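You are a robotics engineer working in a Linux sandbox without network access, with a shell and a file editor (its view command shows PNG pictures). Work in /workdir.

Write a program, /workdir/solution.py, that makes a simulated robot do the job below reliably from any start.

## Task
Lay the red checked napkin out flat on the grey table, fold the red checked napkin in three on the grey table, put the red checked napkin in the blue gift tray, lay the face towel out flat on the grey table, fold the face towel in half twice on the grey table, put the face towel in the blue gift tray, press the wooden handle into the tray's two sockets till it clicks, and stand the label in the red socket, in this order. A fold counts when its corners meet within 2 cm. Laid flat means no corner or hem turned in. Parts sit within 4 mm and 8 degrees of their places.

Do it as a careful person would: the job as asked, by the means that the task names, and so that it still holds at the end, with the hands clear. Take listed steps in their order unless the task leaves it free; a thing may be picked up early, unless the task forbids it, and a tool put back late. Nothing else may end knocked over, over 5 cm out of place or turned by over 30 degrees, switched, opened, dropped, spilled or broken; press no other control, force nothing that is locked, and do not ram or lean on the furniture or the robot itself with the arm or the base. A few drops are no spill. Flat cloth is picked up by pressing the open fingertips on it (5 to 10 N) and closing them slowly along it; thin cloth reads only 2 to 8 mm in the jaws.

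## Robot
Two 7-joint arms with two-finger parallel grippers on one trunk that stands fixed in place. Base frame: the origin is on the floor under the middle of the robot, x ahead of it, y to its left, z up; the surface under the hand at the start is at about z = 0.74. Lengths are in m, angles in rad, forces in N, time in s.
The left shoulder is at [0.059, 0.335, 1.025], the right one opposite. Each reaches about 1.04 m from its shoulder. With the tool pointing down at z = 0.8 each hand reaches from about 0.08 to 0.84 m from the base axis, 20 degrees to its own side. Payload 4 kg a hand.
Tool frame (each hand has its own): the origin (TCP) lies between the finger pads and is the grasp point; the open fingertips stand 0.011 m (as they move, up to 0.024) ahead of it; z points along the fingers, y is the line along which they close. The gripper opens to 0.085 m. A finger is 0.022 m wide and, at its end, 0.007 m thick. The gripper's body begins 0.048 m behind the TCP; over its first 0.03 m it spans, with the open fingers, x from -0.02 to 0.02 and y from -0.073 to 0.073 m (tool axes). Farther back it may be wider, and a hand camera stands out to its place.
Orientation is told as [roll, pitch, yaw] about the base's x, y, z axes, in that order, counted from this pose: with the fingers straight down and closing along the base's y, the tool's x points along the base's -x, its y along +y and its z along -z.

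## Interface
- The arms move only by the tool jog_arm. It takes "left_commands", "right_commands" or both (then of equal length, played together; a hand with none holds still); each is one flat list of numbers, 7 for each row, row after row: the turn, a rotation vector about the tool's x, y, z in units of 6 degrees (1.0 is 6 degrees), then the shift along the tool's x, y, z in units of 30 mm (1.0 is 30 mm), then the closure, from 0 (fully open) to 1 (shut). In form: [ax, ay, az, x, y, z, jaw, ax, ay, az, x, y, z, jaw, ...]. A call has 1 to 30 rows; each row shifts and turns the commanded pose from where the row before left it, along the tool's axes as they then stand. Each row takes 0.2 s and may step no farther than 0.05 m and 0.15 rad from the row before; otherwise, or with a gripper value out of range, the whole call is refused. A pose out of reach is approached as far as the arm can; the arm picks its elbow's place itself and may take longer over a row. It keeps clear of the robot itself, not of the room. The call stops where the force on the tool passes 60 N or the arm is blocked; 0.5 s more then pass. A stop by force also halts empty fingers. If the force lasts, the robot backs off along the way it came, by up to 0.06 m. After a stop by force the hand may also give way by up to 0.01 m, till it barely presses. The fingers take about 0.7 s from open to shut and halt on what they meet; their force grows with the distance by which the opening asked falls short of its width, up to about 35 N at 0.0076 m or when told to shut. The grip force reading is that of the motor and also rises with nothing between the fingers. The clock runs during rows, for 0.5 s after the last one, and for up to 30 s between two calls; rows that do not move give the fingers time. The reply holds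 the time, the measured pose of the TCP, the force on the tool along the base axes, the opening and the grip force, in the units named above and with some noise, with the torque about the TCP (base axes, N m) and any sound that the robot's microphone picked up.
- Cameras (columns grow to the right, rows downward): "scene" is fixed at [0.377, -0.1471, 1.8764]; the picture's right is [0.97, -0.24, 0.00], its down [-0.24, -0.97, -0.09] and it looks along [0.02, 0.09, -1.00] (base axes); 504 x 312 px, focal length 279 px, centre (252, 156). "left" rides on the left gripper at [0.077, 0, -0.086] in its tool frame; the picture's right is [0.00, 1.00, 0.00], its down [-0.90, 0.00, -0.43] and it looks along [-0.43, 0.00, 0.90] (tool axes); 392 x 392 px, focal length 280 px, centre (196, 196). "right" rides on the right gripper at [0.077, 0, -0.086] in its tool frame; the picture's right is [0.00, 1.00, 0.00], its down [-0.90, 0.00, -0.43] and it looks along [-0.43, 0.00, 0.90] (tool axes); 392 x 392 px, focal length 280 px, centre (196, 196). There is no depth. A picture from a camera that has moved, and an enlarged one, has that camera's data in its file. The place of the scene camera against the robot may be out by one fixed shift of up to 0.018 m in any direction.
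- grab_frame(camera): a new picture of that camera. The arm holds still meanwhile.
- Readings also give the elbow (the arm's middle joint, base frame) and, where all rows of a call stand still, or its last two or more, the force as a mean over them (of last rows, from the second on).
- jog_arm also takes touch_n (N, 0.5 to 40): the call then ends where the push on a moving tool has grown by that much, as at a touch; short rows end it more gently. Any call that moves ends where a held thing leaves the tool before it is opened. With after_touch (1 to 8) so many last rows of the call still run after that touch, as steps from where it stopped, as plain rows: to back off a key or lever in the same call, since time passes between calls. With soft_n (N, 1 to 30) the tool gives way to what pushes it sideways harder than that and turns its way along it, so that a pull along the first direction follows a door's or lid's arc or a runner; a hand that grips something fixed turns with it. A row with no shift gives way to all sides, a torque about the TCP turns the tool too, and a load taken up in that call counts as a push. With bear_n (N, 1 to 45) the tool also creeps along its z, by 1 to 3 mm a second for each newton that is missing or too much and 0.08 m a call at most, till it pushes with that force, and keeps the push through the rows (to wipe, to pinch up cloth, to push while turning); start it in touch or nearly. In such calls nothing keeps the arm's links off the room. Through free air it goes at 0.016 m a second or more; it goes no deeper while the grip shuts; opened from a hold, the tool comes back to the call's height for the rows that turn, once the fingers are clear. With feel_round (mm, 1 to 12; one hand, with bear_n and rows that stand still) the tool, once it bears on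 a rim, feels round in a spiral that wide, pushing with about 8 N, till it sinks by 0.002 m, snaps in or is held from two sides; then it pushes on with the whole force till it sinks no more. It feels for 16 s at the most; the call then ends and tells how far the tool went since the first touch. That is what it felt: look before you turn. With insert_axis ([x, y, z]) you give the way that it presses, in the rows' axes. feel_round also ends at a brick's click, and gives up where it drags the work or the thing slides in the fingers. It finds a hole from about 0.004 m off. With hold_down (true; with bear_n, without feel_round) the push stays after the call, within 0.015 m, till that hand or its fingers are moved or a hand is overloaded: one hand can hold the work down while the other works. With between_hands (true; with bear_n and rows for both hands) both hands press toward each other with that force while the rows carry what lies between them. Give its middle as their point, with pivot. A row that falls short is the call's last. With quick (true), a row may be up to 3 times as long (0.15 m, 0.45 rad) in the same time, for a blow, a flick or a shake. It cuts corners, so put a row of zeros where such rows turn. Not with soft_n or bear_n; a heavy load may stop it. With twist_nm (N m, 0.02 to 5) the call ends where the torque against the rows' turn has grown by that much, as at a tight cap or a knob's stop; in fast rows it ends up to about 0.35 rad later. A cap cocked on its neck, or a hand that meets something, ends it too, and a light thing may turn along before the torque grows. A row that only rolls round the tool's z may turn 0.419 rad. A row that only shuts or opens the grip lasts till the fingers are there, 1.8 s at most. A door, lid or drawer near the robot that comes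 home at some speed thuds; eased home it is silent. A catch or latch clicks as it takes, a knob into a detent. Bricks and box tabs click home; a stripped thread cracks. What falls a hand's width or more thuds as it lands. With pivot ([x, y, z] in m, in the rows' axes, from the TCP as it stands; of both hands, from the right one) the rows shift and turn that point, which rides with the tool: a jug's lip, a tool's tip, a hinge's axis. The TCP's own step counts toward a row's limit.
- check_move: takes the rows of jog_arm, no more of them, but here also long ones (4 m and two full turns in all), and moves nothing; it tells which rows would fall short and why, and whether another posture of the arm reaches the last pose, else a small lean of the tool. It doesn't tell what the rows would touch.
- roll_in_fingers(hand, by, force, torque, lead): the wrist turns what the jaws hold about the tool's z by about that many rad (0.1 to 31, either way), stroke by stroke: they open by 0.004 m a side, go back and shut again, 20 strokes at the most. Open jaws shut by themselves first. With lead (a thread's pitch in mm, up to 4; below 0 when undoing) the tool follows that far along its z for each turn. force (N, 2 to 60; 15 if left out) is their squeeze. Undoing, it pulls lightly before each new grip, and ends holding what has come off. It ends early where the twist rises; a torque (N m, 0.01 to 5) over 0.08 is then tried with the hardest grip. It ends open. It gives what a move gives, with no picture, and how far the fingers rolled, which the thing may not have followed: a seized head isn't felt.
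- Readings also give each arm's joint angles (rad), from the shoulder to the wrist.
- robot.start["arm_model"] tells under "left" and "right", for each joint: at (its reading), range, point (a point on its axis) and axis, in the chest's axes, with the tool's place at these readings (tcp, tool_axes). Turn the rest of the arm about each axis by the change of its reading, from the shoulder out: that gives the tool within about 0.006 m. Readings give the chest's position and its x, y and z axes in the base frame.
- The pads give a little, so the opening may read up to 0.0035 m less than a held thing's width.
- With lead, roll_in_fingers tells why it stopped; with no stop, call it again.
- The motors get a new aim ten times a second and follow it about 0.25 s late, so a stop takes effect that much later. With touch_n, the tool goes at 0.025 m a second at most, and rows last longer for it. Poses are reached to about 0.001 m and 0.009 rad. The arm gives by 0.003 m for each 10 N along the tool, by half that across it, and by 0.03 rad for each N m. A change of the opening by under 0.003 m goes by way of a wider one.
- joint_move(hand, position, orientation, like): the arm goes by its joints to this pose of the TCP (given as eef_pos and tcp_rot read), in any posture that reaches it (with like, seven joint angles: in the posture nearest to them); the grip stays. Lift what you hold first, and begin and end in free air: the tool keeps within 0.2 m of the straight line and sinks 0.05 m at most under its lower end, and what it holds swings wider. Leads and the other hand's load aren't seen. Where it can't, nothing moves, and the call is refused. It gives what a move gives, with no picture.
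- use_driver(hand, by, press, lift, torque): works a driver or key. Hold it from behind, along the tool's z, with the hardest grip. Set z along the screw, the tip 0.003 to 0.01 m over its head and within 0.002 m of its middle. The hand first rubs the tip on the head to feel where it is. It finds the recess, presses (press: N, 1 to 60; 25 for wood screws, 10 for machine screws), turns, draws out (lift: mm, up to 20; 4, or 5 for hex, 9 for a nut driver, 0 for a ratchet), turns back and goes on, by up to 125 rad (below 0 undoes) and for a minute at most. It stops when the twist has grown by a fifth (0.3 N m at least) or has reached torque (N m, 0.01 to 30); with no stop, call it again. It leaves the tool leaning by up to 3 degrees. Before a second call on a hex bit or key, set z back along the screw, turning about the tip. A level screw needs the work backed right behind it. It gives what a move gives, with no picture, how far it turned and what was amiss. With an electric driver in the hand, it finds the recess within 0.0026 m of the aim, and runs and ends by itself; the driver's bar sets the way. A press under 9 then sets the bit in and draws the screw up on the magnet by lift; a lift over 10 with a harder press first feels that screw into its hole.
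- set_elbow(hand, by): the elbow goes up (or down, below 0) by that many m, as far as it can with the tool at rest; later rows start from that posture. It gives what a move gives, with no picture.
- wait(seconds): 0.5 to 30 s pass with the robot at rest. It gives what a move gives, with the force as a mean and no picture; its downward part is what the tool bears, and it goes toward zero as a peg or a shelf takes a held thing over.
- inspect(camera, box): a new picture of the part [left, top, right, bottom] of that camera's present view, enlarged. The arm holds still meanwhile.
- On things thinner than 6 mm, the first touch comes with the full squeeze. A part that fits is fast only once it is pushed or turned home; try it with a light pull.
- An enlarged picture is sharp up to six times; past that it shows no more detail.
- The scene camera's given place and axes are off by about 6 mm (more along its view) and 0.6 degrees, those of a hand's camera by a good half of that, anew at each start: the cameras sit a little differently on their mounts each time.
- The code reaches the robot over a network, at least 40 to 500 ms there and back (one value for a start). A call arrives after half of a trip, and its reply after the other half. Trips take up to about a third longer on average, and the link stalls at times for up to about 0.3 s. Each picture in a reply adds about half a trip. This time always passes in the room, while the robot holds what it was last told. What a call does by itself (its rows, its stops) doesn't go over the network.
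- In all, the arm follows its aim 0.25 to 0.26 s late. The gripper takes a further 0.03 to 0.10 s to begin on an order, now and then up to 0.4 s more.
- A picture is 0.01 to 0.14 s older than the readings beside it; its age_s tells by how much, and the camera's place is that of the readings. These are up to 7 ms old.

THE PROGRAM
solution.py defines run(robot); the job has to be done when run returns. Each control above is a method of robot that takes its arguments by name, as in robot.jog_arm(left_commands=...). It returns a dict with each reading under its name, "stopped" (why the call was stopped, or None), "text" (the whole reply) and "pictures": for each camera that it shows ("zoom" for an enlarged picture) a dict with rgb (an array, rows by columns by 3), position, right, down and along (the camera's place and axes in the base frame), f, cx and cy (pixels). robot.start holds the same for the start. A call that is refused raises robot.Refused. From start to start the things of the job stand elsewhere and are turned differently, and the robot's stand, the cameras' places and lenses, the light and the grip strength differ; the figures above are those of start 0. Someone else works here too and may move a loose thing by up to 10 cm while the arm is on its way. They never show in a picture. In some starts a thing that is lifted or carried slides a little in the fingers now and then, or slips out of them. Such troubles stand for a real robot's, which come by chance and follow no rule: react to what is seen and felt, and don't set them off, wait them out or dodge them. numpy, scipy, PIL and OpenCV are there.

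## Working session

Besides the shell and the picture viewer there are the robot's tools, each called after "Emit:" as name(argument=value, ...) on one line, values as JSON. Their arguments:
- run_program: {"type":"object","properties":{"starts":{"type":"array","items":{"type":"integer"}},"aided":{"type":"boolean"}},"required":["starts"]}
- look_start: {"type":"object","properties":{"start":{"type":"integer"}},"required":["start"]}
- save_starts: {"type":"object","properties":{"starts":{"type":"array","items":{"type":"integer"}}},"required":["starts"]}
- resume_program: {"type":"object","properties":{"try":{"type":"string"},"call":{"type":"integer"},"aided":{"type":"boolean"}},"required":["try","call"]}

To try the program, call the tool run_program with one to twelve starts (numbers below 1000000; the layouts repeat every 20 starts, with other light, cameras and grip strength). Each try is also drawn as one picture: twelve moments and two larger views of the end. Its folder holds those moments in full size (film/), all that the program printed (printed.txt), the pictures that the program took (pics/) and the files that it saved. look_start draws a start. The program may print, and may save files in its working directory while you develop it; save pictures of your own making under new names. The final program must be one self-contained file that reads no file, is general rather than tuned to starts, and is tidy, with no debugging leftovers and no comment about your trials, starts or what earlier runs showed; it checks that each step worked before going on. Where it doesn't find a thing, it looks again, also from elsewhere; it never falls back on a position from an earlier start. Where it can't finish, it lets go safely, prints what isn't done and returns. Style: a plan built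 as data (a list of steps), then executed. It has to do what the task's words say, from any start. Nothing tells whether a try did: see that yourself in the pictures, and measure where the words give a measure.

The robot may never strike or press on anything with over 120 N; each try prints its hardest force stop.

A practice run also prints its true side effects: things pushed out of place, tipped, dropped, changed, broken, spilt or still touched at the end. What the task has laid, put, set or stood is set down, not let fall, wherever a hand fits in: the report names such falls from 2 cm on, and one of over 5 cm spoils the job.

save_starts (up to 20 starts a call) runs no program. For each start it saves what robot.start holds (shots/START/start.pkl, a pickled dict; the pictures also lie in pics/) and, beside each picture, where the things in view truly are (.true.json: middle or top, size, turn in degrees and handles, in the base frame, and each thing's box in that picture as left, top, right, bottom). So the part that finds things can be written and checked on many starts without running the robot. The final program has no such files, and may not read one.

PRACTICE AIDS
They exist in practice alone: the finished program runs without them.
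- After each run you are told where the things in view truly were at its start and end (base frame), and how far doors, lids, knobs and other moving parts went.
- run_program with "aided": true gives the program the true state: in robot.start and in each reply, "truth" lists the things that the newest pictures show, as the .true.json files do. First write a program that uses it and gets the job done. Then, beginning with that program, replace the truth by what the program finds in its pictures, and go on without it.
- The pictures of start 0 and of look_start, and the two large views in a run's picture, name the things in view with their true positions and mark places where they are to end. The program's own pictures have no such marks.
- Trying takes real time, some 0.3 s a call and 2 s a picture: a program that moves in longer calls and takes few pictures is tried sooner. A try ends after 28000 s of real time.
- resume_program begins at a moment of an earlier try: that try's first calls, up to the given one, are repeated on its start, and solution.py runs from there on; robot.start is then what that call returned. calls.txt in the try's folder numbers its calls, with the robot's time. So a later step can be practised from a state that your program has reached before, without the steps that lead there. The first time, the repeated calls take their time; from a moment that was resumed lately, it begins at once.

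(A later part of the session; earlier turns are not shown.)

```bash
cd /workdir && cat src/20_view.py src/25_calibrate.py src/30_outline.py src/40_room.py
```

```text
# -------------------------------------------------------------------- vision

TABLE_Z = 0.74
TABLE_X, TABLE_Y = (0.28, 0.93), (-0.74, 0.54)
CELL = 0.001                                  # m for each cell of a map


def tones_of(rgb):
    """For each pixel how red it is against green, how yellow against blue, and how light, all as logarithms."""
    red, green, blue = np.moveaxis(np.log(cv2.GaussianBlur(rgb, (0, 0), 0.8) + 4), -1, 0)
    return np.stack([red - green, green - blue, green], -1)


class View:
    """A picture with its camera."""

    def __init__(self, picture):
        self.rgb = np.asarray(picture["rgb"], np.float32)
        self.eye = np.array(picture["position"], float)
        self.axes = Rotation.from_matrix(np.column_stack([picture[k] for k in ("right", "down", "along")])).as_matrix()
        self.f = picture["f"]
        self.centre = np.array([picture["cx"], picture["cy"]]) - 0.5
        self.free = np.ones(self.rgb.shape[:2], np.uint8)

    def remounted(self, error):
        view = copy.copy(self)
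        view.eye = self.eye + self.axes @ error[:3]
        view.axes = self.axes @ Rotation.from_rotvec(error[3:]).as_matrix()
        return view

    def blank_fingers(self, tool, opening):
        """Marks the pixels that the camera's own gripper covers."""
        for side in (1, -1):
            points = [(x, side * y, z) for x, z, ys in ((0.013, tip_reach(opening) + 0.001, (-0.002, 0.010)),
                                                        (-0.013, tip_reach(opening) + 0.001, (-0.002, 0.010)),
                                                        (0.016, -0.035, (-0.006, 0.035)), (0.022, -0.07, (-0.06, 0.05)),
                                                        (-0.022, -0.07, (-0.06, 0.05)))
                      for y in opening / 2 + np.array(ys)]
            pixels = self.project(tool[:3] + np.array(points) @ axes_of(tool).T)
            cv2.fillConvexPoly(self.free, cv2.convexHull(np.clip(pixels, -5000, 5000).astype(np.int32)), 0)

    def project(self, points):
        local = (np.asarray(points, float) - self.eye) @ self.axes
        return self.centre + self.f * local[..., :2] / np.maximum(local[..., 2:], 1e-6)

    def ray(self, pixels):
        flat = (np.asarray(pixels, float) - self.centre) / self.f
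        return np.concatenate([flat, np.ones(flat.shape[:-1] + (1,))], -1) @ self.axes.T

    def on_level(self, pixels, z):
        ray = self.ray(pixels)
        return (self.eye + ray * (z - self.eye[2]) / ray[..., 2:])[..., :2]


class Map:
    """A view laid out on a level plane: rows run along the base's x, columns along its y. Tones are told against the table's grey."""

    def __init__(self, view, z, xs=TABLE_X, ys=TABLE_Y):
        self.view, self.z = view, z
        self.origin = np.array([xs[0], ys[0]])
        x, y = np.meshgrid(np.arange(xs[0], xs[1], CELL), np.arange(ys[0], ys[1], CELL), indexing="ij")
        pixels = view.project(np.stack([x, y, np.full_like(x, z)], -1)).astype(np.float32)
        self.seen = cv2.remap(view.free, pixels[..., 0], pixels[..., 1], cv2.INTER_NEAREST) > 0
        self.rgb = cv2.remap(view.rgb, pixels[..., 0], pixels[..., 1], cv2.INTER_LINEAR, borderMode=cv2.BORDER_REPLICATE)
        tones = tones_of(self.rgb)
        x, y = (e + (v - e) * (view.eye[2] - TABLE_Z) / (view.eye[2] - z) for v, e in zip((x, y), view.eye))
        self.over_table = self.seen & (x > TABLE_X[0]) & (x < TABLE_X[1]) & (y > TABLE_Y[0]) & (y < TABLE_Y[1])
        grey = commonest(tones[self.over_table & (tones[..., 2] > 4.2) & (np.abs(tones[..., :2]).max(-1) < 0.25)])
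        self.red, self.yellow, self.light = np.moveaxis(tones - grey, -1, 0)

    def place(self, cells):
        return self.origin + CELL * np.asarray(cells, float)

    def cell(self, xy):
        return (np.asarray(xy, float) - self.origin) / CELL


def commonest(tones):
    """The most frequent colour among these, with its median brightness."""
    tones = tones[::7]
    if len(tones) < 20:
        return np.array([0.0, 0.0, 5.0])
    middle = np.median(tones, axis=0)
    for reach in (0.08, 0.05, 0.03, 0.03):
        near = np.linalg.norm(tones[:, :2] - middle[:2], axis=1) < reach
        if near.any():
            middle = np.median(tones[near], axis=0)
    return middle


# -------------------------------------------------------- camera calibration

def landmarks(view):
    large = cv2.resize(view.rgb, None, fx=2, fy=2, interpolation=cv2.INTER_CUBIC).clip(0, 255).astype(np.uint8)
    mask = cv2.resize(cv2.erode(view.free, np.ones((13, 13), np.uint8)), large.shape[1::-1], interpolation=cv2.INTER_NEAREST)
    finder = cv2.SIFT_create(900, contrastThreshold=0.02, edgeThreshold=5, enable_precise_upscale=True)
    keys, marks = finder.detectAndCompute(cv2.cvtColor(large, cv2.COLOR_RGB2GRAY), mask)
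    if len(keys) < 2:
        return np.zeros((0, 2)), np.zeros((0, 128), np.float32)
    return (np.array([k.pt for k in keys]) - 0.5) / 2, marks


def triangulated(eyes, rays, weights):
    """For each bundle of rays, the point nearest to them all, and how far each ray passes it by."""
    rays = rays / np.linalg.norm(rays, axis=-1, keepdims=True)
    across = np.eye(3) - rays[..., :, None] * rays[..., None, :]
    weighted = across * weights[..., None, None]
    points = np.linalg.solve(weighted.sum(-3) + 1e-9 * np.eye(3), (weighted @ eyes[..., None]).sum(-3))
    return points[..., 0], (across @ (points[..., None, :, :] - eyes[..., None]))[..., 0]


def tracks_through(views, found, slack):
    """Pixels of the landmarks that show in three views or more, NaN where a view lacks them."""
    tracks = []
    for a, (pixels_a, marks_a) in enumerate(found):
        track = np.full((len(pixels_a), len(views), 2), np.nan)
        track[:, a] = pixels_a
        for b, (pixels_b, marks_b) in enumerate(found):
            if a == b or not len(pixels_a) or not len(pixels_b):
                continue
            rays = views[a].ray(pixels_a)
            low, high = (views[b].project(views[a].eye + rays * (z - views[a].eye[2]) / rays[:, 2:])[:, None]
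                         for z in (TABLE_Z, TABLE_Z + 0.07))
            share = np.clip(((pixels_b - low) * (high - low)).sum(-1) / (((high - low) ** 2).sum(-1) + 1e-9), 0, 1)
            unlike = np.sqrt(np.abs((marks_a ** 2).sum(1)[:, None] + (marks_b ** 2).sum(1) - 2 * marks_a @ marks_b.T))
            unlike[np.linalg.norm(pixels_b - low - share[..., None] * (high - low), axis=-1) > slack] = 1e4
            best = unlike.argmin(1)
            rivals = np.where(np.linalg.norm(pixels_b - pixels_b[best, None], axis=-1) > 2, unlike, 1e4).min(1)
            sure = unlike.min(1) < np.minimum(240, 0.75 * rivals)
            track[sure, b] = pixels_b[best[sure]]
        tracks.append(track[np.isfinite(track[..., 0]).sum(1) >= 3])
    return np.concatenate(tracks)


def mount_error(views):
    """How a hand's camera sits on its mount (shift, then turn, in its own axes), or None if the views don't tell."""
    found = [landmarks(v) for v in views]
    error = np.zeros(6)
    for slack, scales in ((18, (0.006, 0.003, 0.0015, 0.0008)), (2.5, (0.0008, 0.0005, 0.0004, 0.0004))):
        tracks = tracks_through([v.remounted(error) for v in views], found, slack)
        if len(tracks) < 40:
            return None
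        seen = np.isfinite(tracks[..., 0]) * 1.0
        weights = seen

        def misses(error):
            moved = [v.remounted(error) for v in views]
            rays = np.stack([v.ray(np.nan_to_num(tracks[:, k])) for k, v in enumerate(moved)], 1)
            return triangulated(np.array([v.eye for v in moved]), rays, weights)[1]

        for scale in np.repeat(scales, 2):
            weights = seen / (1 + (misses(error) ** 2).sum(-1) / scale ** 2) ** 2
            error = optimize.least_squares(lambda e: np.r_[(misses(e) * np.sqrt(weights)[..., None]).ravel(), 0.1 * e],
                                           error, x_scale=0.003, max_nfev=3).x
    log('calib', len(tracks), ((weights > 0.3).sum(1) >= 3).sum(), error * 1000)
    return error if ((weights > 0.3).sum(1) >= 3).sum() >= 30 else None


# ------------------------------------------------------------ cloth outlines

Bite = namedtuple("Bite", "at inward")        # a point of the rim, and the way into the cloth
FLAT_WITHIN = 0.0085                          # how far the rim of a flat cloth may stray from a square


def grown(mask, radius):
    return cv2.distanceTransform((~mask).astype(np.uint8), cv2.DIST_L2, 5) * CELL <= radius


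def closed(mask, radius):
    return ~grown(~grown(mask, radius), radius)


def opened(mask, radius):
    return grown(~grown(~mask, radius), radius)


def largest(mask, weight=None):
    """The connected patch that holds the most of `weight`."""
    count, labels = cv2.connectedComponents(mask.astype(np.uint8))
    sums = np.bincount(labels[mask if weight is None else mask & weight], minlength=max(count, 2))
    return labels == 1 + np.argmax(sums[1:])


def mat_colours(m):
    green = (m.red < -0.07) & (m.yellow > 0.04)
    blue = (m.red < -0.12) & (m.yellow < -0.15)
    return opened(green & m.seen, 0.002), opened(blue & m.seen, 0.002)


def brighter_than_table(m, away):
    """How much lighter each cell is than the bare table round about it; `away` are the cells that may be table."""
    bare = (away & m.seen & (np.abs(m.red) < 0.04) & (np.abs(m.yellow) < 0.04)).astype(np.float32)
    return m.light - cv2.blur(m.light * bare, (61, 61)) / (cv2.blur(bare, (61, 61)) + 1e-4)


def napkin_mask(m):
    red = opened(m.seen & (m.red > 0.16) & (m.yellow < np.minimum(0.26, m.red * 0.8)) & (m.yellow > -0.1) & (m.light > -1.6), 0.0015)
    body = largest(closed(red, 0.009))
    green, blue = mat_colours(m)
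    bright = np.clip(brighter_than_table(m, ~grown(body, 0.008)), 0, 0.3)
    cream = (m.red + m.yellow + 0.4 * bright > 0.105) & (m.yellow < m.red + 0.4 * bright - 0.01) & (m.yellow < 0.26)
    cream &= grown(body, 0.017) & ~grown(green | blue, 0.012) & m.seen & (m.yellow > 0)
    cloth = ndimage.binary_fill_holes(largest(opened(closed(body | cream, 0.002), 0.002), body))
    return largest(cloth & grown(opened(cloth, 0.0055) | body, 0.002), body)


def towel_mask(m):
    yellow = m.seen & (m.yellow > 0.42) & (m.red > -0.02) & (m.light > -1.6)
    body = largest(opened(yellow & (m.red < 0.38 * m.yellow), 0.009))
    return ndimage.binary_fill_holes(largest(opened(grown(body, 0.006) & yellow, 0.0015), body))


class Corner:
    """A point of an outline, with the straight stretches that leave it."""

    def __init__(self, ring, index):
        self.ways, self.runs = [], []
        middles = []
        for step in (1, -1):
            side = np.roll(ring, -index, axis=0)[::step] if step > 0 else np.roll(ring[::-1], index + 1, axis=0)
            run = straight_run(side[:len(ring) // 2])
            near = side[4:max(min(run, 40), 14)]
            way = np.linalg.svd(near - near.mean(0))[2][0]
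            self.ways.append(way * np.sign(way @ (near[-1] - side[0])))
            self.runs.append(side[:run + 1].copy())
            middles.append(near.mean(0))
        self.angle = float(np.arccos(np.clip(self.ways[0] @ self.ways[1], -1, 1)))
        self.inward = unit(left_of(self.ways[0]) - left_of(self.ways[1]) + self.ways[0] + self.ways[1])
        self.at = ring[index]
        along = np.linalg.lstsq(np.column_stack([self.ways[0], -self.ways[1]]), middles[1] - middles[0], rcond=None)[0]
        crossing = middles[0] + along[0] * self.ways[0]
        self.blunt = float(np.linalg.norm(crossing - self.at))
        if self.blunt < 0.006:
            self.at = crossing
        self.lengths = [float(np.linalg.norm(run[-1] - self.at)) for run in self.runs]
        self.squareness = float(np.exp(-((self.angle - QUARTER) / 0.33) ** 2 - (self.blunt / 0.009) ** 2)
                                * min(1.0, min(self.lengths) / 0.04))


def straight_run(points):
    """How many of these points follow the first one in a nearly straight line."""
    best = 10
    for end in range(12, len(points), 2):
        chord = points[end] - points[0]
        off = np.abs((points[:end] - points[0]) @ left_of(unit(chord))).max()
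        if off < 0.003 + 0.028 * np.linalg.norm(chord):
            best = end
        elif off > 0.016:
            break
    reach = (points[:best + 1] - points[0]) @ unit(points[max(best - 12, 6)] - points[0])
    bends = np.diff(reach[::3]) < 0.0018
    late = np.flatnonzero(bends[-5:])
    return best if not len(late) or best < 20 else 3 * (len(bends) - 5 + late[0])


class Outline:
    """The rim of a cloth seen from above: a ring of points one millimetre apart, running anticlockwise."""

    def __init__(self, m, mask):
        self.map, self.mask = m, mask
        self.area = mask.sum() * CELL ** 2
        contour = max(cv2.findContours(mask.astype(np.uint8), cv2.RETR_EXTERNAL, cv2.CHAIN_APPROX_NONE)[0], key=len)
        ring = ndimage.gaussian_filter1d(m.place(contour[:, 0, ::-1]), 1.2, axis=0, mode="wrap")
        if np.sum(ring[:, 0] * np.roll(ring[:, 1], -1) - ring[:, 1] * np.roll(ring[:, 0], -1)) < 0:
            ring = ring[::-1]
        loop = np.vstack([ring, ring[:1]])
        arc = np.r_[0, np.cumsum(np.linalg.norm(np.diff(loop, axis=0), axis=1))]
        self.ring = np.column_stack([np.interp(np.arange(0, arc[-1], 0.001), arc, c) for c in loop.T])
        self.middle = m.place(np.argwhere(mask).mean(0))
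        self.whole = not (grown(mask, 0.004) & ~m.seen).any() and not (mask[[0, -1]].any() or mask[:, [0, -1]].any())
        turn = (self.turning(9) + self.turning(20)) / 2
        peaks = np.flatnonzero((turn == ndimage.maximum_filter1d(turn, 31, mode="wrap")) & (turn > 0.6))
        self.corners = [Corner(self.ring, i) for i in peaks]

    def along_checks(self, start, way, length, inward):
        """From 0 to 1: how well the check pattern beside this stretch of the rim runs along with it."""
        along, across = np.meshgrid(np.arange(0.004, length - 0.003, 0.001), np.arange(0.003, 0.024, 0.001))
        cells = self.map.cell(start + along[..., None] * way + across[..., None] * inward)
        red = ndimage.gaussian_filter(ndimage.map_coordinates(self.map.red, np.moveaxis(cells, -1, 0), order=1), 0.5)
        slope = np.gradient(red, axis=1) + 1j * np.gradient(red, axis=0)
        fit = (np.abs(slope) ** 2 * np.cos(4 * np.angle(slope))).sum() / ((np.abs(slope) ** 2).sum() + 1e-9)
        return float(np.clip((fit - 0.08) / 0.25, 0.05, 1))

    def turning(self, span):
        back, on = self.ring - np.roll(self.ring, span, axis=0), np.roll(self.ring, -span, axis=0) - self.ring
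        return np.arctan2(back[:, 0] * on[:, 1] - back[:, 1] * on[:, 0], (back * on).sum(1))

    def edges(self):
        """The four sides of the rectangle that fits the outline best, anticlockwise."""
        box = cv2.boxPoints(cv2.minAreaRect((self.ring * 1000).astype(np.float32))).astype(float) / 1000
        if left_of(box[1] - box[0]) @ (box[2] - box[1]) < 0:
            box = box[::-1]
        lines = []
        for a, b in zip(box, np.roll(box, -1, axis=0)):
            way, length = unit(b - a), np.linalg.norm(b - a)
            along = np.linspace(0.12, 0.88, 40) * length
            beside = np.abs((self.ring - a) @ way - along[:, None]) < 0.0015
            depth = np.where(beside, (self.ring - a) @ left_of(way), 0.3).min(1)
            slope, offset = 0.0, np.median(depth)
            for reach in (0.012, 0.006, 0.003):
                fits = np.abs(depth - offset - slope * along) < reach
                if fits.sum() > 12:
                    slope = np.clip(np.polyfit(along[fits], depth[fits], 1)[0], -0.3, 0.3)
                    offset = np.mean(depth[fits] - slope * along[fits])
            lines.append((a + offset * left_of(way), unit(way + slope * left_of(way))))
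        corners = [p + u * np.linalg.solve(np.column_stack([u, -v]), q - p)[0] for (p, u), (q, v) in zip(lines, lines[-1:] + lines)]
        return [Edge(a, b, self.ring) for a, b in zip(corners, corners[1:] + corners)]

    def edge(self, outward):
        return min(self.edges(), key=lambda e: e.inward @ outward)

    def covers(self, points):
        return ndimage.map_coordinates(self.mask, self.map.cell(points).T, order=0).all()

    def tucks(self):
        """Where a corner or a stretch of hem is turned in: the place where it should lie, and the nearest point of the rim."""
        edges = self.edges()
        places = [e.ends[0] for e in edges] + [e.worst for e in edges if np.linalg.norm(e.worst - e.middle) < 0.35 * e.length]
        pairs = [(p, self.ring[np.linalg.norm(self.ring - p, axis=1).argmin()]) for p in places]
        return [(a, b) for a, b in pairs if FLAT_WITHIN <= np.linalg.norm(b - a) < 0.05 and (b - a) @ (self.middle - a) > 0]


class Edge:
    """A side of a cloth that lies as a rectangle; `fault` tells how far the rim strays from it."""

    def __init__(self, a, b, ring):
        self.ends, self.middle = (a, b), (a + b) / 2
        self.length, self.way = float(np.linalg.norm(b - a)), unit(b - a)
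        self.inward = left_of(self.way)
        points = np.linspace(a, b, 60)
        misses = np.linalg.norm(points[:, None] - ring, axis=-1).min(1)
        self.fault, self.worst = float(misses.max()), points[misses.argmax()]

    def bites(self, insets):
        first, last = np.broadcast_to(insets, 2)
        return [Bite(self.ends[0] + self.way * first, self.inward), Bite(self.ends[1] - self.way * last, self.inward)]


# ------------------------------------------------------- things on the table

class Block:
    """An upright box on the table; its length runs along `angle`."""

    def __init__(self, middle, angle, length, width, top):
        self.middle, self.angle = np.array(middle[:2], float), angle
        self.length, self.width, self.top = length, width, top

    def local(self, xy):
        return (np.asarray(xy) - self.middle) @ np.array([heading(self.angle), heading(self.angle + QUARTER)]).T

    def at(self, along, across=0.0):
        return self.middle + along * heading(self.angle) + across * heading(self.angle + QUARTER)

    def distance(self, points):
        beyond = np.c_[np.abs(self.local(points[:, :2])) - [self.length / 2, self.width / 2], points[:, 2] - self.top]
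        return np.linalg.norm(np.maximum(beyond, 0), axis=1)


def hand_spheres(p, opening):
    """Balls (middle, radius) that together cover the gripper, its camera and the wrist."""
    balls = [(0, 0, z, 0.046) for z in (-0.11, -0.15, -0.19, -0.23, -0.27)] + [(0.085, 0, -0.1, 0.03), (0.05, 0, -0.11, 0.025)]
    for side in (1, -1):
        balls += [(0, side * (opening / 2 + 0.002), 0.008, 0.012), (0, side * (opening / 2 + 0.008), -0.015, 0.015),
                  (0, side * (opening / 2 + 0.014), -0.04, 0.02), (0, side * 0.045, -0.068, 0.028)]
    balls = np.array(balls)
    return p[:3] + balls[:, :3] @ axes_of(p).T, balls[:, 3]


def clearance(p, opening, blocks):
    middles, radii = hand_spheres(p, opening)
    return min([(block.distance(middles) - radii).min() for block in blocks], default=1.0)


def hands_apart(p, q, opening):
    (middles_p, radii), (middles_q, _) = hand_spheres(p, opening), hand_spheres(q, opening)
    radii[:5] += 0.009
    return (np.linalg.norm(middles_p[:, None] - middles_q, axis=-1) - radii[:, None] - radii).min()
```

```bash
cd /workdir && cat src/50_cloth.py src/54_fold.py
```

```text
# ------------------------------------------------------------ cloth handling

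Pinch = namedtuple("Pinch", "gap margin force tilt")      # margin: from the rim to the outer finger's pad
Cloth = namedtuple("Cloth", "name side thickness pinch mask checked limp")
Grip = namedtuple("Grip", "poses bites pinch")

NAPKIN = Cloth("red checked napkin", 0.263, 0.002, Pinch(0.032, 0.007, 7, 0), napkin_mask, True, True)
TOWEL = Cloth("face towel", 0.277, 0.004, Pinch(0.03, 0.009, 7, 0), towel_mask, False, False)
PRESS = Pinch(0.012, 0.012, 4, 0)
AHEAD, LEFT = np.array([1.0, 0.0]), np.array([0.0, 1.0])
V = dict()


def lean_for(spacing):
    """How far two hands that stand this far apart lean outward, so that their cameras clear each other."""
    return float(np.clip(np.arccos(np.clip((spacing / 2 - 0.01) / 0.13, -1, 1)) - 0.725, 0.0, 0.62))


def side_by_side(middle, z, turn, spacing, twists=(0, 0)):
    """Poses for two hands that lean away from each other; their fingers close along `turn`."""
    poses = {}
    for hand, twist in zip(HANDS, twists):
        lean = lean_for(spacing)
        pitch, roll = np.arctan(np.tan(lean) * np.cos(twist)), np.arcsin(np.sin(lean) * np.sin(twist))
        poses[hand] = fingertips_at(middle + SIDE[hand] * spacing / 2 * heading(turn + QUARTER), z,
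                                    turn + SIDE[hand] * QUARTER + twist, pitch, roll)
    return poses


def spot_of(bite, pinch):
    return bite.at + bite.inward * (pinch.gap / 2 + pinch.margin)


class ClothWork:
    """Finding, pinching, lifting and laying one cloth."""

    def __init__(self, worker, cloth):
        self.worker, self.arms, self.cloth = worker, worker.arms, cloth
        self.lane = worker.lane
        self.at = None
        self.base, self.layers = TABLE_Z, 1

    def top(self):
        return self.base + self.cloth.thickness * self.layers

    def wipe_hands(self):
        """Draws each open hand low over the table, so that cloth that clings to it comes off."""
        for hand in HANDS:
            spots = [fingertips_at((x, self.lane + dy), TABLE_Z + z, SIDE[hand] * 1.2, pitch) for x, dy, z, pitch in
                     ((0.4, 0, 0.25, 0), (0.42, 0, 0.03, 0), (0.5, 0.06, 0.03, 0.4), (0.56, -0.06, 0.03, -0.4), (0.62, 0, 0.03, 0), (0.6, 0, 0.25, 0))]
            self.worker.go({hand: spots}, {hand: FULL_OPENING})

    def look(self):
        """Finds the cloth where it was left, or else anywhere on the table."""
        for _ in range(2):
            for outline in self.worker.sightings(self.cloth.mask, self.top(), self.at):
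                self.at = outline.middle
                log('area', outline.area, 'len', np.array([e.length for e in outline.edges()]), 'fault', np.array([e.fault for e in outline.edges()]), 'mid', outline.middle, outline.whole)
                true_corners(self, outline)
                return outline
            self.wipe_hands()
        raise StepFailed("the %s is nowhere to be seen" % self.cloth.name)

    # Choosing how the hands stand.

    def pinch_poses(self, hand, bite, yaw, pinch):
        """The poses with this yaw, upright ones first, in which the hand can pinch the rim here."""
        reach, spot = self.arms.reach[hand], spot_of(bite, pinch)
        if spot[0] - pinch.gap / 2 < TABLE_X[0] + 0.008:
            return []
        z = self.base if pinch.tilt > 0 else self.top()
        roll = pinch.tilt * np.sign(heading(yaw + QUARTER) @ bite.inward)
        poses = [fingertips_at(spot, z, yaw, pitch, roll, pinch.gap) for pitch in (0, 0.15, -0.15, 0.3, -0.3, 0.45, -0.45, 0.6, -0.6)]
        return [p for p in poses if reach.can_wind(p) and max(reach.shortfall(p), reach.shortfall(shifted(p, dz=0.05))) <= 0
                and clearance(p, pinch.gap, self.worker.blocks.values()) > 0.004]

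    def all_pinch_poses(self, hand, bite, pinch):
        yaws = [nearest_turn(bearing(bite.inward) + way * QUARTER, SIDE[hand] * 2.2) for way in (1, -1)]
        return [p for yaw in yaws for p in self.pinch_poses(hand, bite, yaw, pinch)]

    def one_hand_grip(self, bite, pinch, hands=HANDS):
        """The easiest hand and pose to pinch the rim here with fingers that close across it, or None."""
        options = [(3 * abs(p[4]) + 0.15 * abs(p[3]) - SIDE[h] * (p[1] + 0.1) * 3, Grip({h: p}, {h: bite}, pinch))
                   for h in hands if h == "left" or len(hands) == 1 or bite.at[1] < 0.05 for p in self.all_pinch_poses(h, bite, pinch)]
        return min(options, key=lambda o: o[0])[1] if options else None

    def steady_grip(self, bites, pinch, travel, turn=0.0):
        """The easiest poses for two hands to pinch the rim at these places, then go this far and turn this much, or None."""
        options = []
        for order in (bites, bites[::-1]):
            across = order[0].at - order[1].at
            if abs(nearest_turn(bearing(across) - QUARTER, 0)) > 1.95:
                continue
            choices = [[p for p in self.all_pinch_poses(h, b, pinch) if self.arms.reach[h].can_wind(p + [*travel, 0, turn, 0, 0])]
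                       for h, b in zip(HANDS, order)]
            for p, q in itertools.product(*choices):
                short = sum(max(0, self.arms.reach[h].shortfall(shifted(r, *travel, 0.03))) for h, r in zip(HANDS, (p, q)))
                cost = abs(p[4]) + abs(q[4]) + 0.12 * (abs(p[3]) + abs(q[3])) + 8 * short + 0.2 * unit(across)[0]
                options.append((cost, Grip(dict(left=p, right=q), dict(zip(HANDS, order)), pinch)))
        return next((g for _, g in sorted(options, key=lambda o: o[0]) if hands_apart(*g.poses.values(), pinch.gap) > 0.015), None)

    def lifting_grip(self, bites, pinch):
        """The easiest poses for two hands to pinch the rim at these places and bring it side by side, or None."""
        options = []
        for order, way in itertools.product((bites, bites[::-1]), (1, -1)):
            turn = nearest_turn(bearing(spot_of(order[0], pinch) - spot_of(order[1], pinch)) - QUARTER, 0)
            askew = [nearest_turn(bearing(-way * b.inward) - turn, 0) for b in order]
            if abs(turn) > 1.95 or np.abs(askew).sum() > 3.3:
                continue
            choices = [self.pinch_poses(h, b, turn + SIDE[h] * QUARTER + a, pinch) for h, b, a in zip(HANDS, order, askew)]
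            for p, q in sorted(itertools.product(*choices), key=lambda pq: pq[0][4] ** 2 + pq[1][4] ** 2):
                if hands_apart(p, q, pinch.gap) > 0.015:
                    cost = abs(p[4]) + abs(q[4]) + 0.3 * abs(turn) + np.abs(askew).sum()
                    options.append((cost, Grip(dict(left=p, right=q), dict(zip(HANDS, order)), pinch)))
                    break
        return min(options, key=lambda o: o[0])[1] if options else None

    # Taking hold and letting go.

    def holding(self, hand):
        return self.arms.gap[hand] < 0.001 and self.arms.opening(hand) > 0.0006

    def holders(self):
        return [h for h in HANDS if self.holding(h)]

    def press_on(self, poses, pinch):
        """Sets the open fingertips down from just above and presses them on the cloth."""
        self.arms.move({h: shifted(p, dz=-0.002) for h, p in poses.items()}, speed=0.02, touch_n=4)
        self.arms.hold({h: pinch.gap for h in poses}, 3, bear_n=pinch.force)
        state(self.arms, 'touch', list(poses))

    def come_over(self, grip):
        return self.worker.go({h: [shifted(p, dz=max(CARRY_Z - p[2], 0.1)), shifted(p, dz=0.012)] for h, p in grip.poses.items()},
                              {h: grip.pinch.gap for h in grip.poses})

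    @staticmethod
    def inner_side(grip, hand):
        return np.sign(heading(grip.poses[hand][3] + QUARTER) @ grip.bites[hand].inward)

    def work_fingers(self, grip, hands, gap, rows=4, **options):
        """Opens or shuts the fingers while the inner ones stand still."""
        arms, tracks, gaps = self.arms, {}, {}
        for hand in hands:
            inward = self.inner_side(grip, hand) * heading(arms.aim[hand][3] + QUARTER)
            gaps[hand] = np.linspace(arms.gap[hand], gap, rows + 1)[1:]
            tracks[hand] = [shifted(arms.aim[hand], *(inward * (arms.gap[hand] - g) / 2)) for g in gaps[hand]]
        arms.play(tracks, gaps, **options)

    def take(self, grip, tries=3, thickness=0.0006):
        """Pinches the cloth and tells whether every hand holds this much of it."""
        arms, pinch, poses = self.arms, grip.pinch, grip.poses
        if not self.come_over(grip):
            return False
        for attempt in range(tries):
            log('pinch', tuple(pinch), attempt)
            self.press_on(poses, pinch)
            self.work_fingers(grip, poses, 0, bear_n=pinch.force)
            state(arms, 'shut', list(poses))
            arms.move({h: shifted(arms.aim[h], *(grip.bites[h].inward * 0.003), 0.012) for h in poses}, speed=0.04)
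            state(arms, 'lifted', list(poses))
            poses = {h: shifted(p, *(grip.bites[h].inward * 0.004 * (pinch.margin < 0.02))) for h, p in poses.items() if arms.opening(h) < thickness}
            if not poses or attempt == tries - 1:
                break
            partly = [h for h in poses if self.holding(h)]
            if partly:
                arms.move({h: shifted(arms.aim[h], *(grip.bites[h].inward * -0.003), -0.011) for h in partly}, speed=0.04)
                self.press_open(grip, partly)
            pinch = pinch._replace(gap=pinch.gap + 0.004, force=pinch.force + 2)
            poses = {h: p + [0, 0, 0, 0, 0, 0.06 * self.inner_side(grip, h)] for h, p in poses.items()}
            arms.move({h: shifted(p, dz=0.012) for h, p in poses.items()}, {h: pinch.gap for h in poses})
        return not poses

    def let_go(self, hands):
        """Opens the fingers, rises and opens them fully, so that nothing clings to them."""
        arms = self.arms
        arms.hold({h: max(0.04, arms.gap[h]) for h in hands})
        arms.move({h: shifted(arms.aim[h], dz=max(0.0, 0.93 - arms.aim[h][2])) for h in hands})
        arms.hold({h: FULL_OPENING for h in hands})

    def press_open(self, grip, hands):
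        """Undoes the pinch: the fingertips press on the cloth again and spread it."""
        self.arms.hold({h: 0 for h in hands}, 3, bear_n=3)
        self.work_fingers(grip, hands, grip.pinch.gap, bear_n=3)
        self.arms.move({h: shifted(self.arms.aim[h], dz=0.02) for h in hands})


RIDGE = 0.018                                 # how high a pinch stands up between the fingers
HEM_SCOOP = Pinch(0.055, -0.006, 8, 0.13)     # the outer finger stands on the table and sweeps up all the layers
SQUARE_SCOOP = Pinch(0.05, -0.008, 8, 0.25)
TRAY_FLOOR = 0.743


class Folding(Spreading):
    """Folds a flat cloth and brings it into the tray."""

    def take_or_leave(self, grip, thickness=0.0006):
        """Pinches the cloth with this grip; failing that, leaves it as it lay."""
        if grip is None:
            return False
        log('fold', tuple(grip.pinch), np.round(list(grip.poses.values()), 2).tolist())
        if self.take(grip, thickness=thickness):
            return True
        if self.holders():
            self.press_open(grip, self.holders())
        self.let_go(grip.poses)
        return False

    def glide(self, grip, lines, path, speed=0.08):
        """Goes through (way, height) along each hand's line (start, direction); tells whether the cloth is still held."""
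        self.arms.move({h: [fingertips_at(start + way * s, TABLE_Z + z, *grip.poses[h][3:5]) for s, z in path]
                        for h, (start, way) in lines.items()}, speed=speed)
        return len(self.holders()) == 2

    def lines_across(self, outline, edge, grip):
        """For each hand, the line from its place on this edge to the matching place on the opposite one."""
        lines = {}
        for hand, bite in grip.bites.items():
            start, end = (min((b.at for b in e.bites(0.0155)), key=lambda at: abs((at - bite.at) @ edge.way))
                          for e in (edge, outline.edge(edge.inward)))
            lines[hand] = start, (end - start) / self.cloth.side
        return lines

    def release(self, hands, outward, sweep):
        """Opens the fingers, and lets the inner one tip the standing fold outward."""
        arms = self.arms
        arms.hold({h: 0.02 if sweep else 0.05 for h in hands})
        if sweep:
            arms.move({h: shifted(arms.aim[h], *(outward * sweep)) for h in hands}, speed=0.05)
        middle = np.mean([arms.aim[h][:2] for h in hands], axis=0)
        arms.move({h: [shifted(arms.aim[h], dz=0.05), shifted(arms.aim[h], *(0.03 * unit(arms.aim[h][:2] - middle)), 0.14)] for h in hands})

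    def fold_in_half(self, outline, edge, pinch, thickness, beyond):
        side, level = self.cloth.side, self.cloth.thickness * self.layers * 2
        grip = self.steady_grip(edge.bites(0.014), pinch, edge.inward * (side - 2 * (pinch.margin + pinch.gap)))
        if not self.take_or_leave(grip, thickness):
            return False
        radius = side / 2 - pinch.margin - pinch.gap
        self.glide(grip, self.lines_across(outline, edge, grip),
                   [(side / 2 + beyond - radius * np.cos(t), level + max(0.004, 0.7 * radius * np.sin(t))) for t in np.linspace(0, np.pi, 9)[1:]])
        state(self.arms, 'down')
        self.release(HANDS, edge.inward, 0)
        self.layers *= 2
        self.at = outline.middle + edge.inward * side / 4
        return True

    def hem_below(self, hand, start, way):
        """How far along this line the cloth on the table begins, seen from the hand that holds its upper part."""
        here = tips_of(self.arms.aim[hand])[:2]
        m = Map(self.worker.picture(hand), TABLE_Z + 0.002, (here[0] - 0.13, here[0] + 0.13), (here[1] - 0.13, here[1] + 0.13))
        points = m.place(np.argwhere(self.cloth.mask(m))) - start
        aside = np.abs(points @ left_of(unit(way)))
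        firsts = [(points[np.abs(aside - d) < 0.001] @ way).min(initial=1.0) / (way @ way) for d in np.arange(0.016, 0.06, 0.002)]
        return float(np.percentile(firsts, 35))

    def fold_in_three(self, outline):
        """Lifts the cloth at a third of its length, lays the long part out and folds back over it with the short part tucked in."""
        third, edge = self.cloth.side / 3, outline.edge(AHEAD)
        grip = self.steady_grip(edge.bites(0.014), Pinch(2 * RIDGE, third - RIDGE, 7, 0), edge.inward * 0.07)
        if not self.take_or_leave(grip):
            return False
        lines, drop = self.lines_across(outline, edge, grip), third - RIDGE
        first = edge.middle[0] - 0.535
        if self.glide(grip, lines, [(third + RIDGE, 0.06), (first, third + drop + 0.014)], 0.1):
            self.settle(HANDS)
            self.glide(grip, lines, [(first + 0.004, third + drop + 0.004), (first + third + 0.016, drop), (first + 0.045, 0.052)], 0.06)
        if len(self.holders()) == 2:
            hems = {h: self.hem_below(h, *lines[h]) for h in HANDS}
            log('# hems', np.array(list(hems.values())) - first)
            lines = {h: (start + way * np.clip(hems[h], first - 0.03, first + 0.02), way) for h, (start, way) in lines.items()}
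            self.glide(grip, lines, [(RIDGE + 0.012, 0.03), (RIDGE + V['meet'], 3 * self.cloth.thickness + 0.003)], 0.06)
        state(self.arms, 'down')
        self.release(HANDS, -edge.inward, V['sweep'])
        self.layers = 3
        self.at = edge.middle + edge.inward * (first + third / 2)
        return True

    def smooth(self, outline, places):
        """Sets the fingertips on the middle of the strip and spreads them out to its two creases, place by place."""
        arms, hand, near, far = self.arms, "right", outline.edge(-AHEAD), outline.edge(AHEAD)
        pinch, width = Pinch(0.008, -0.004, 5, 0), min(np.linalg.norm(near.middle - far.middle) - 0.012, 0.08)
        for k, along in enumerate(places):
            grip = self.one_hand_grip(Bite((near.middle + far.middle) / 2 + along * near.way, near.inward), pinch, [hand])
            if grip is None:
                continue
            p = grip.poses[hand]
            if k == 0:
                self.come_over(grip)
            arms.move({hand: [np.r_[arms.aim[hand][:2], p[2] + 0.028, arms.aim[hand][3:]], shifted(p, dz=0.028), shifted(p, dz=0.004)]}, {hand: pinch.gap}, speed=0.08)
            self.press_on(grip.poses, pinch)
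            arms.hold({hand: np.r_[np.linspace(pinch.gap, width, 8)[1:], [width] * 3]}, 10, bear_n=pinch.force)
            arms.move({hand: shifted(arms.aim[hand], dz=0.025)})
        arms.move({hand: shifted(arms.aim[hand], dz=0.1)})

    def carry_to(self, outline, end, goal, angle, floor, pinch, thickness):
        """Lets the folded cloth hang by one end and lays it along a line through the goal."""
        arms, hand, edge = self.arms, "right", outline.edge(end)
        grip = self.one_hand_grip(Bite(edge.middle, edge.inward), pinch, [hand])
        if not self.take_or_leave(grip, thickness):
            return False
        here, length = arms.aim[hand], outline.edge(left_of(end)).length
        drop = length - pinch.gap - pinch.margin
        way = -np.sign(heading(here[3] + QUARTER) @ edge.inward)
        yaw = nearest_turn(angle - QUARTER, -0.9, np.pi)
        start, along = tips_of(here)[:2], way * heading(yaw + QUARTER)
        touch = goal - along * (length / 2 + 0.005)
        path = [fingertips_at(start + edge.inward * drop * (1 - np.cos(t)) * 0.7, TABLE_Z + 0.02 + drop * np.sin(t), here[3]) for t in (0.5, 1, 1.57)]
        path += [shifted(path[-1], dz=0.075), fingertips_at(touch, TABLE_Z + drop + 0.095, yaw), fingertips_at(touch, floor + drop + 0.03, yaw)]
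        arms.move({hand: path}, speed=0.12, spin=0.6)
        state(arms, 'hang', [hand])
        self.settle([hand])
        level = floor + self.layers * self.cloth.thickness + 0.003 * self.cloth.limp
        arms.move({hand: [fingertips_at(touch + along * (drop + 0.015) * np.sin(t), level + (floor + drop + 0.03 - level) * (1 - t / QUARTER), yaw)
                          for t in np.linspace(0, QUARTER, 6)[1:]]}, speed=0.07)
        state(arms, 'down', [hand])
        if self.cloth.limp:
            self.press_open(grip, [hand])
        else:
            self.work_fingers(grip, [hand], pinch.gap)
        arms.move({hand: shifted(arms.aim[hand], dz=0.15)})
        self.at, self.base = goal, floor
        return True
```

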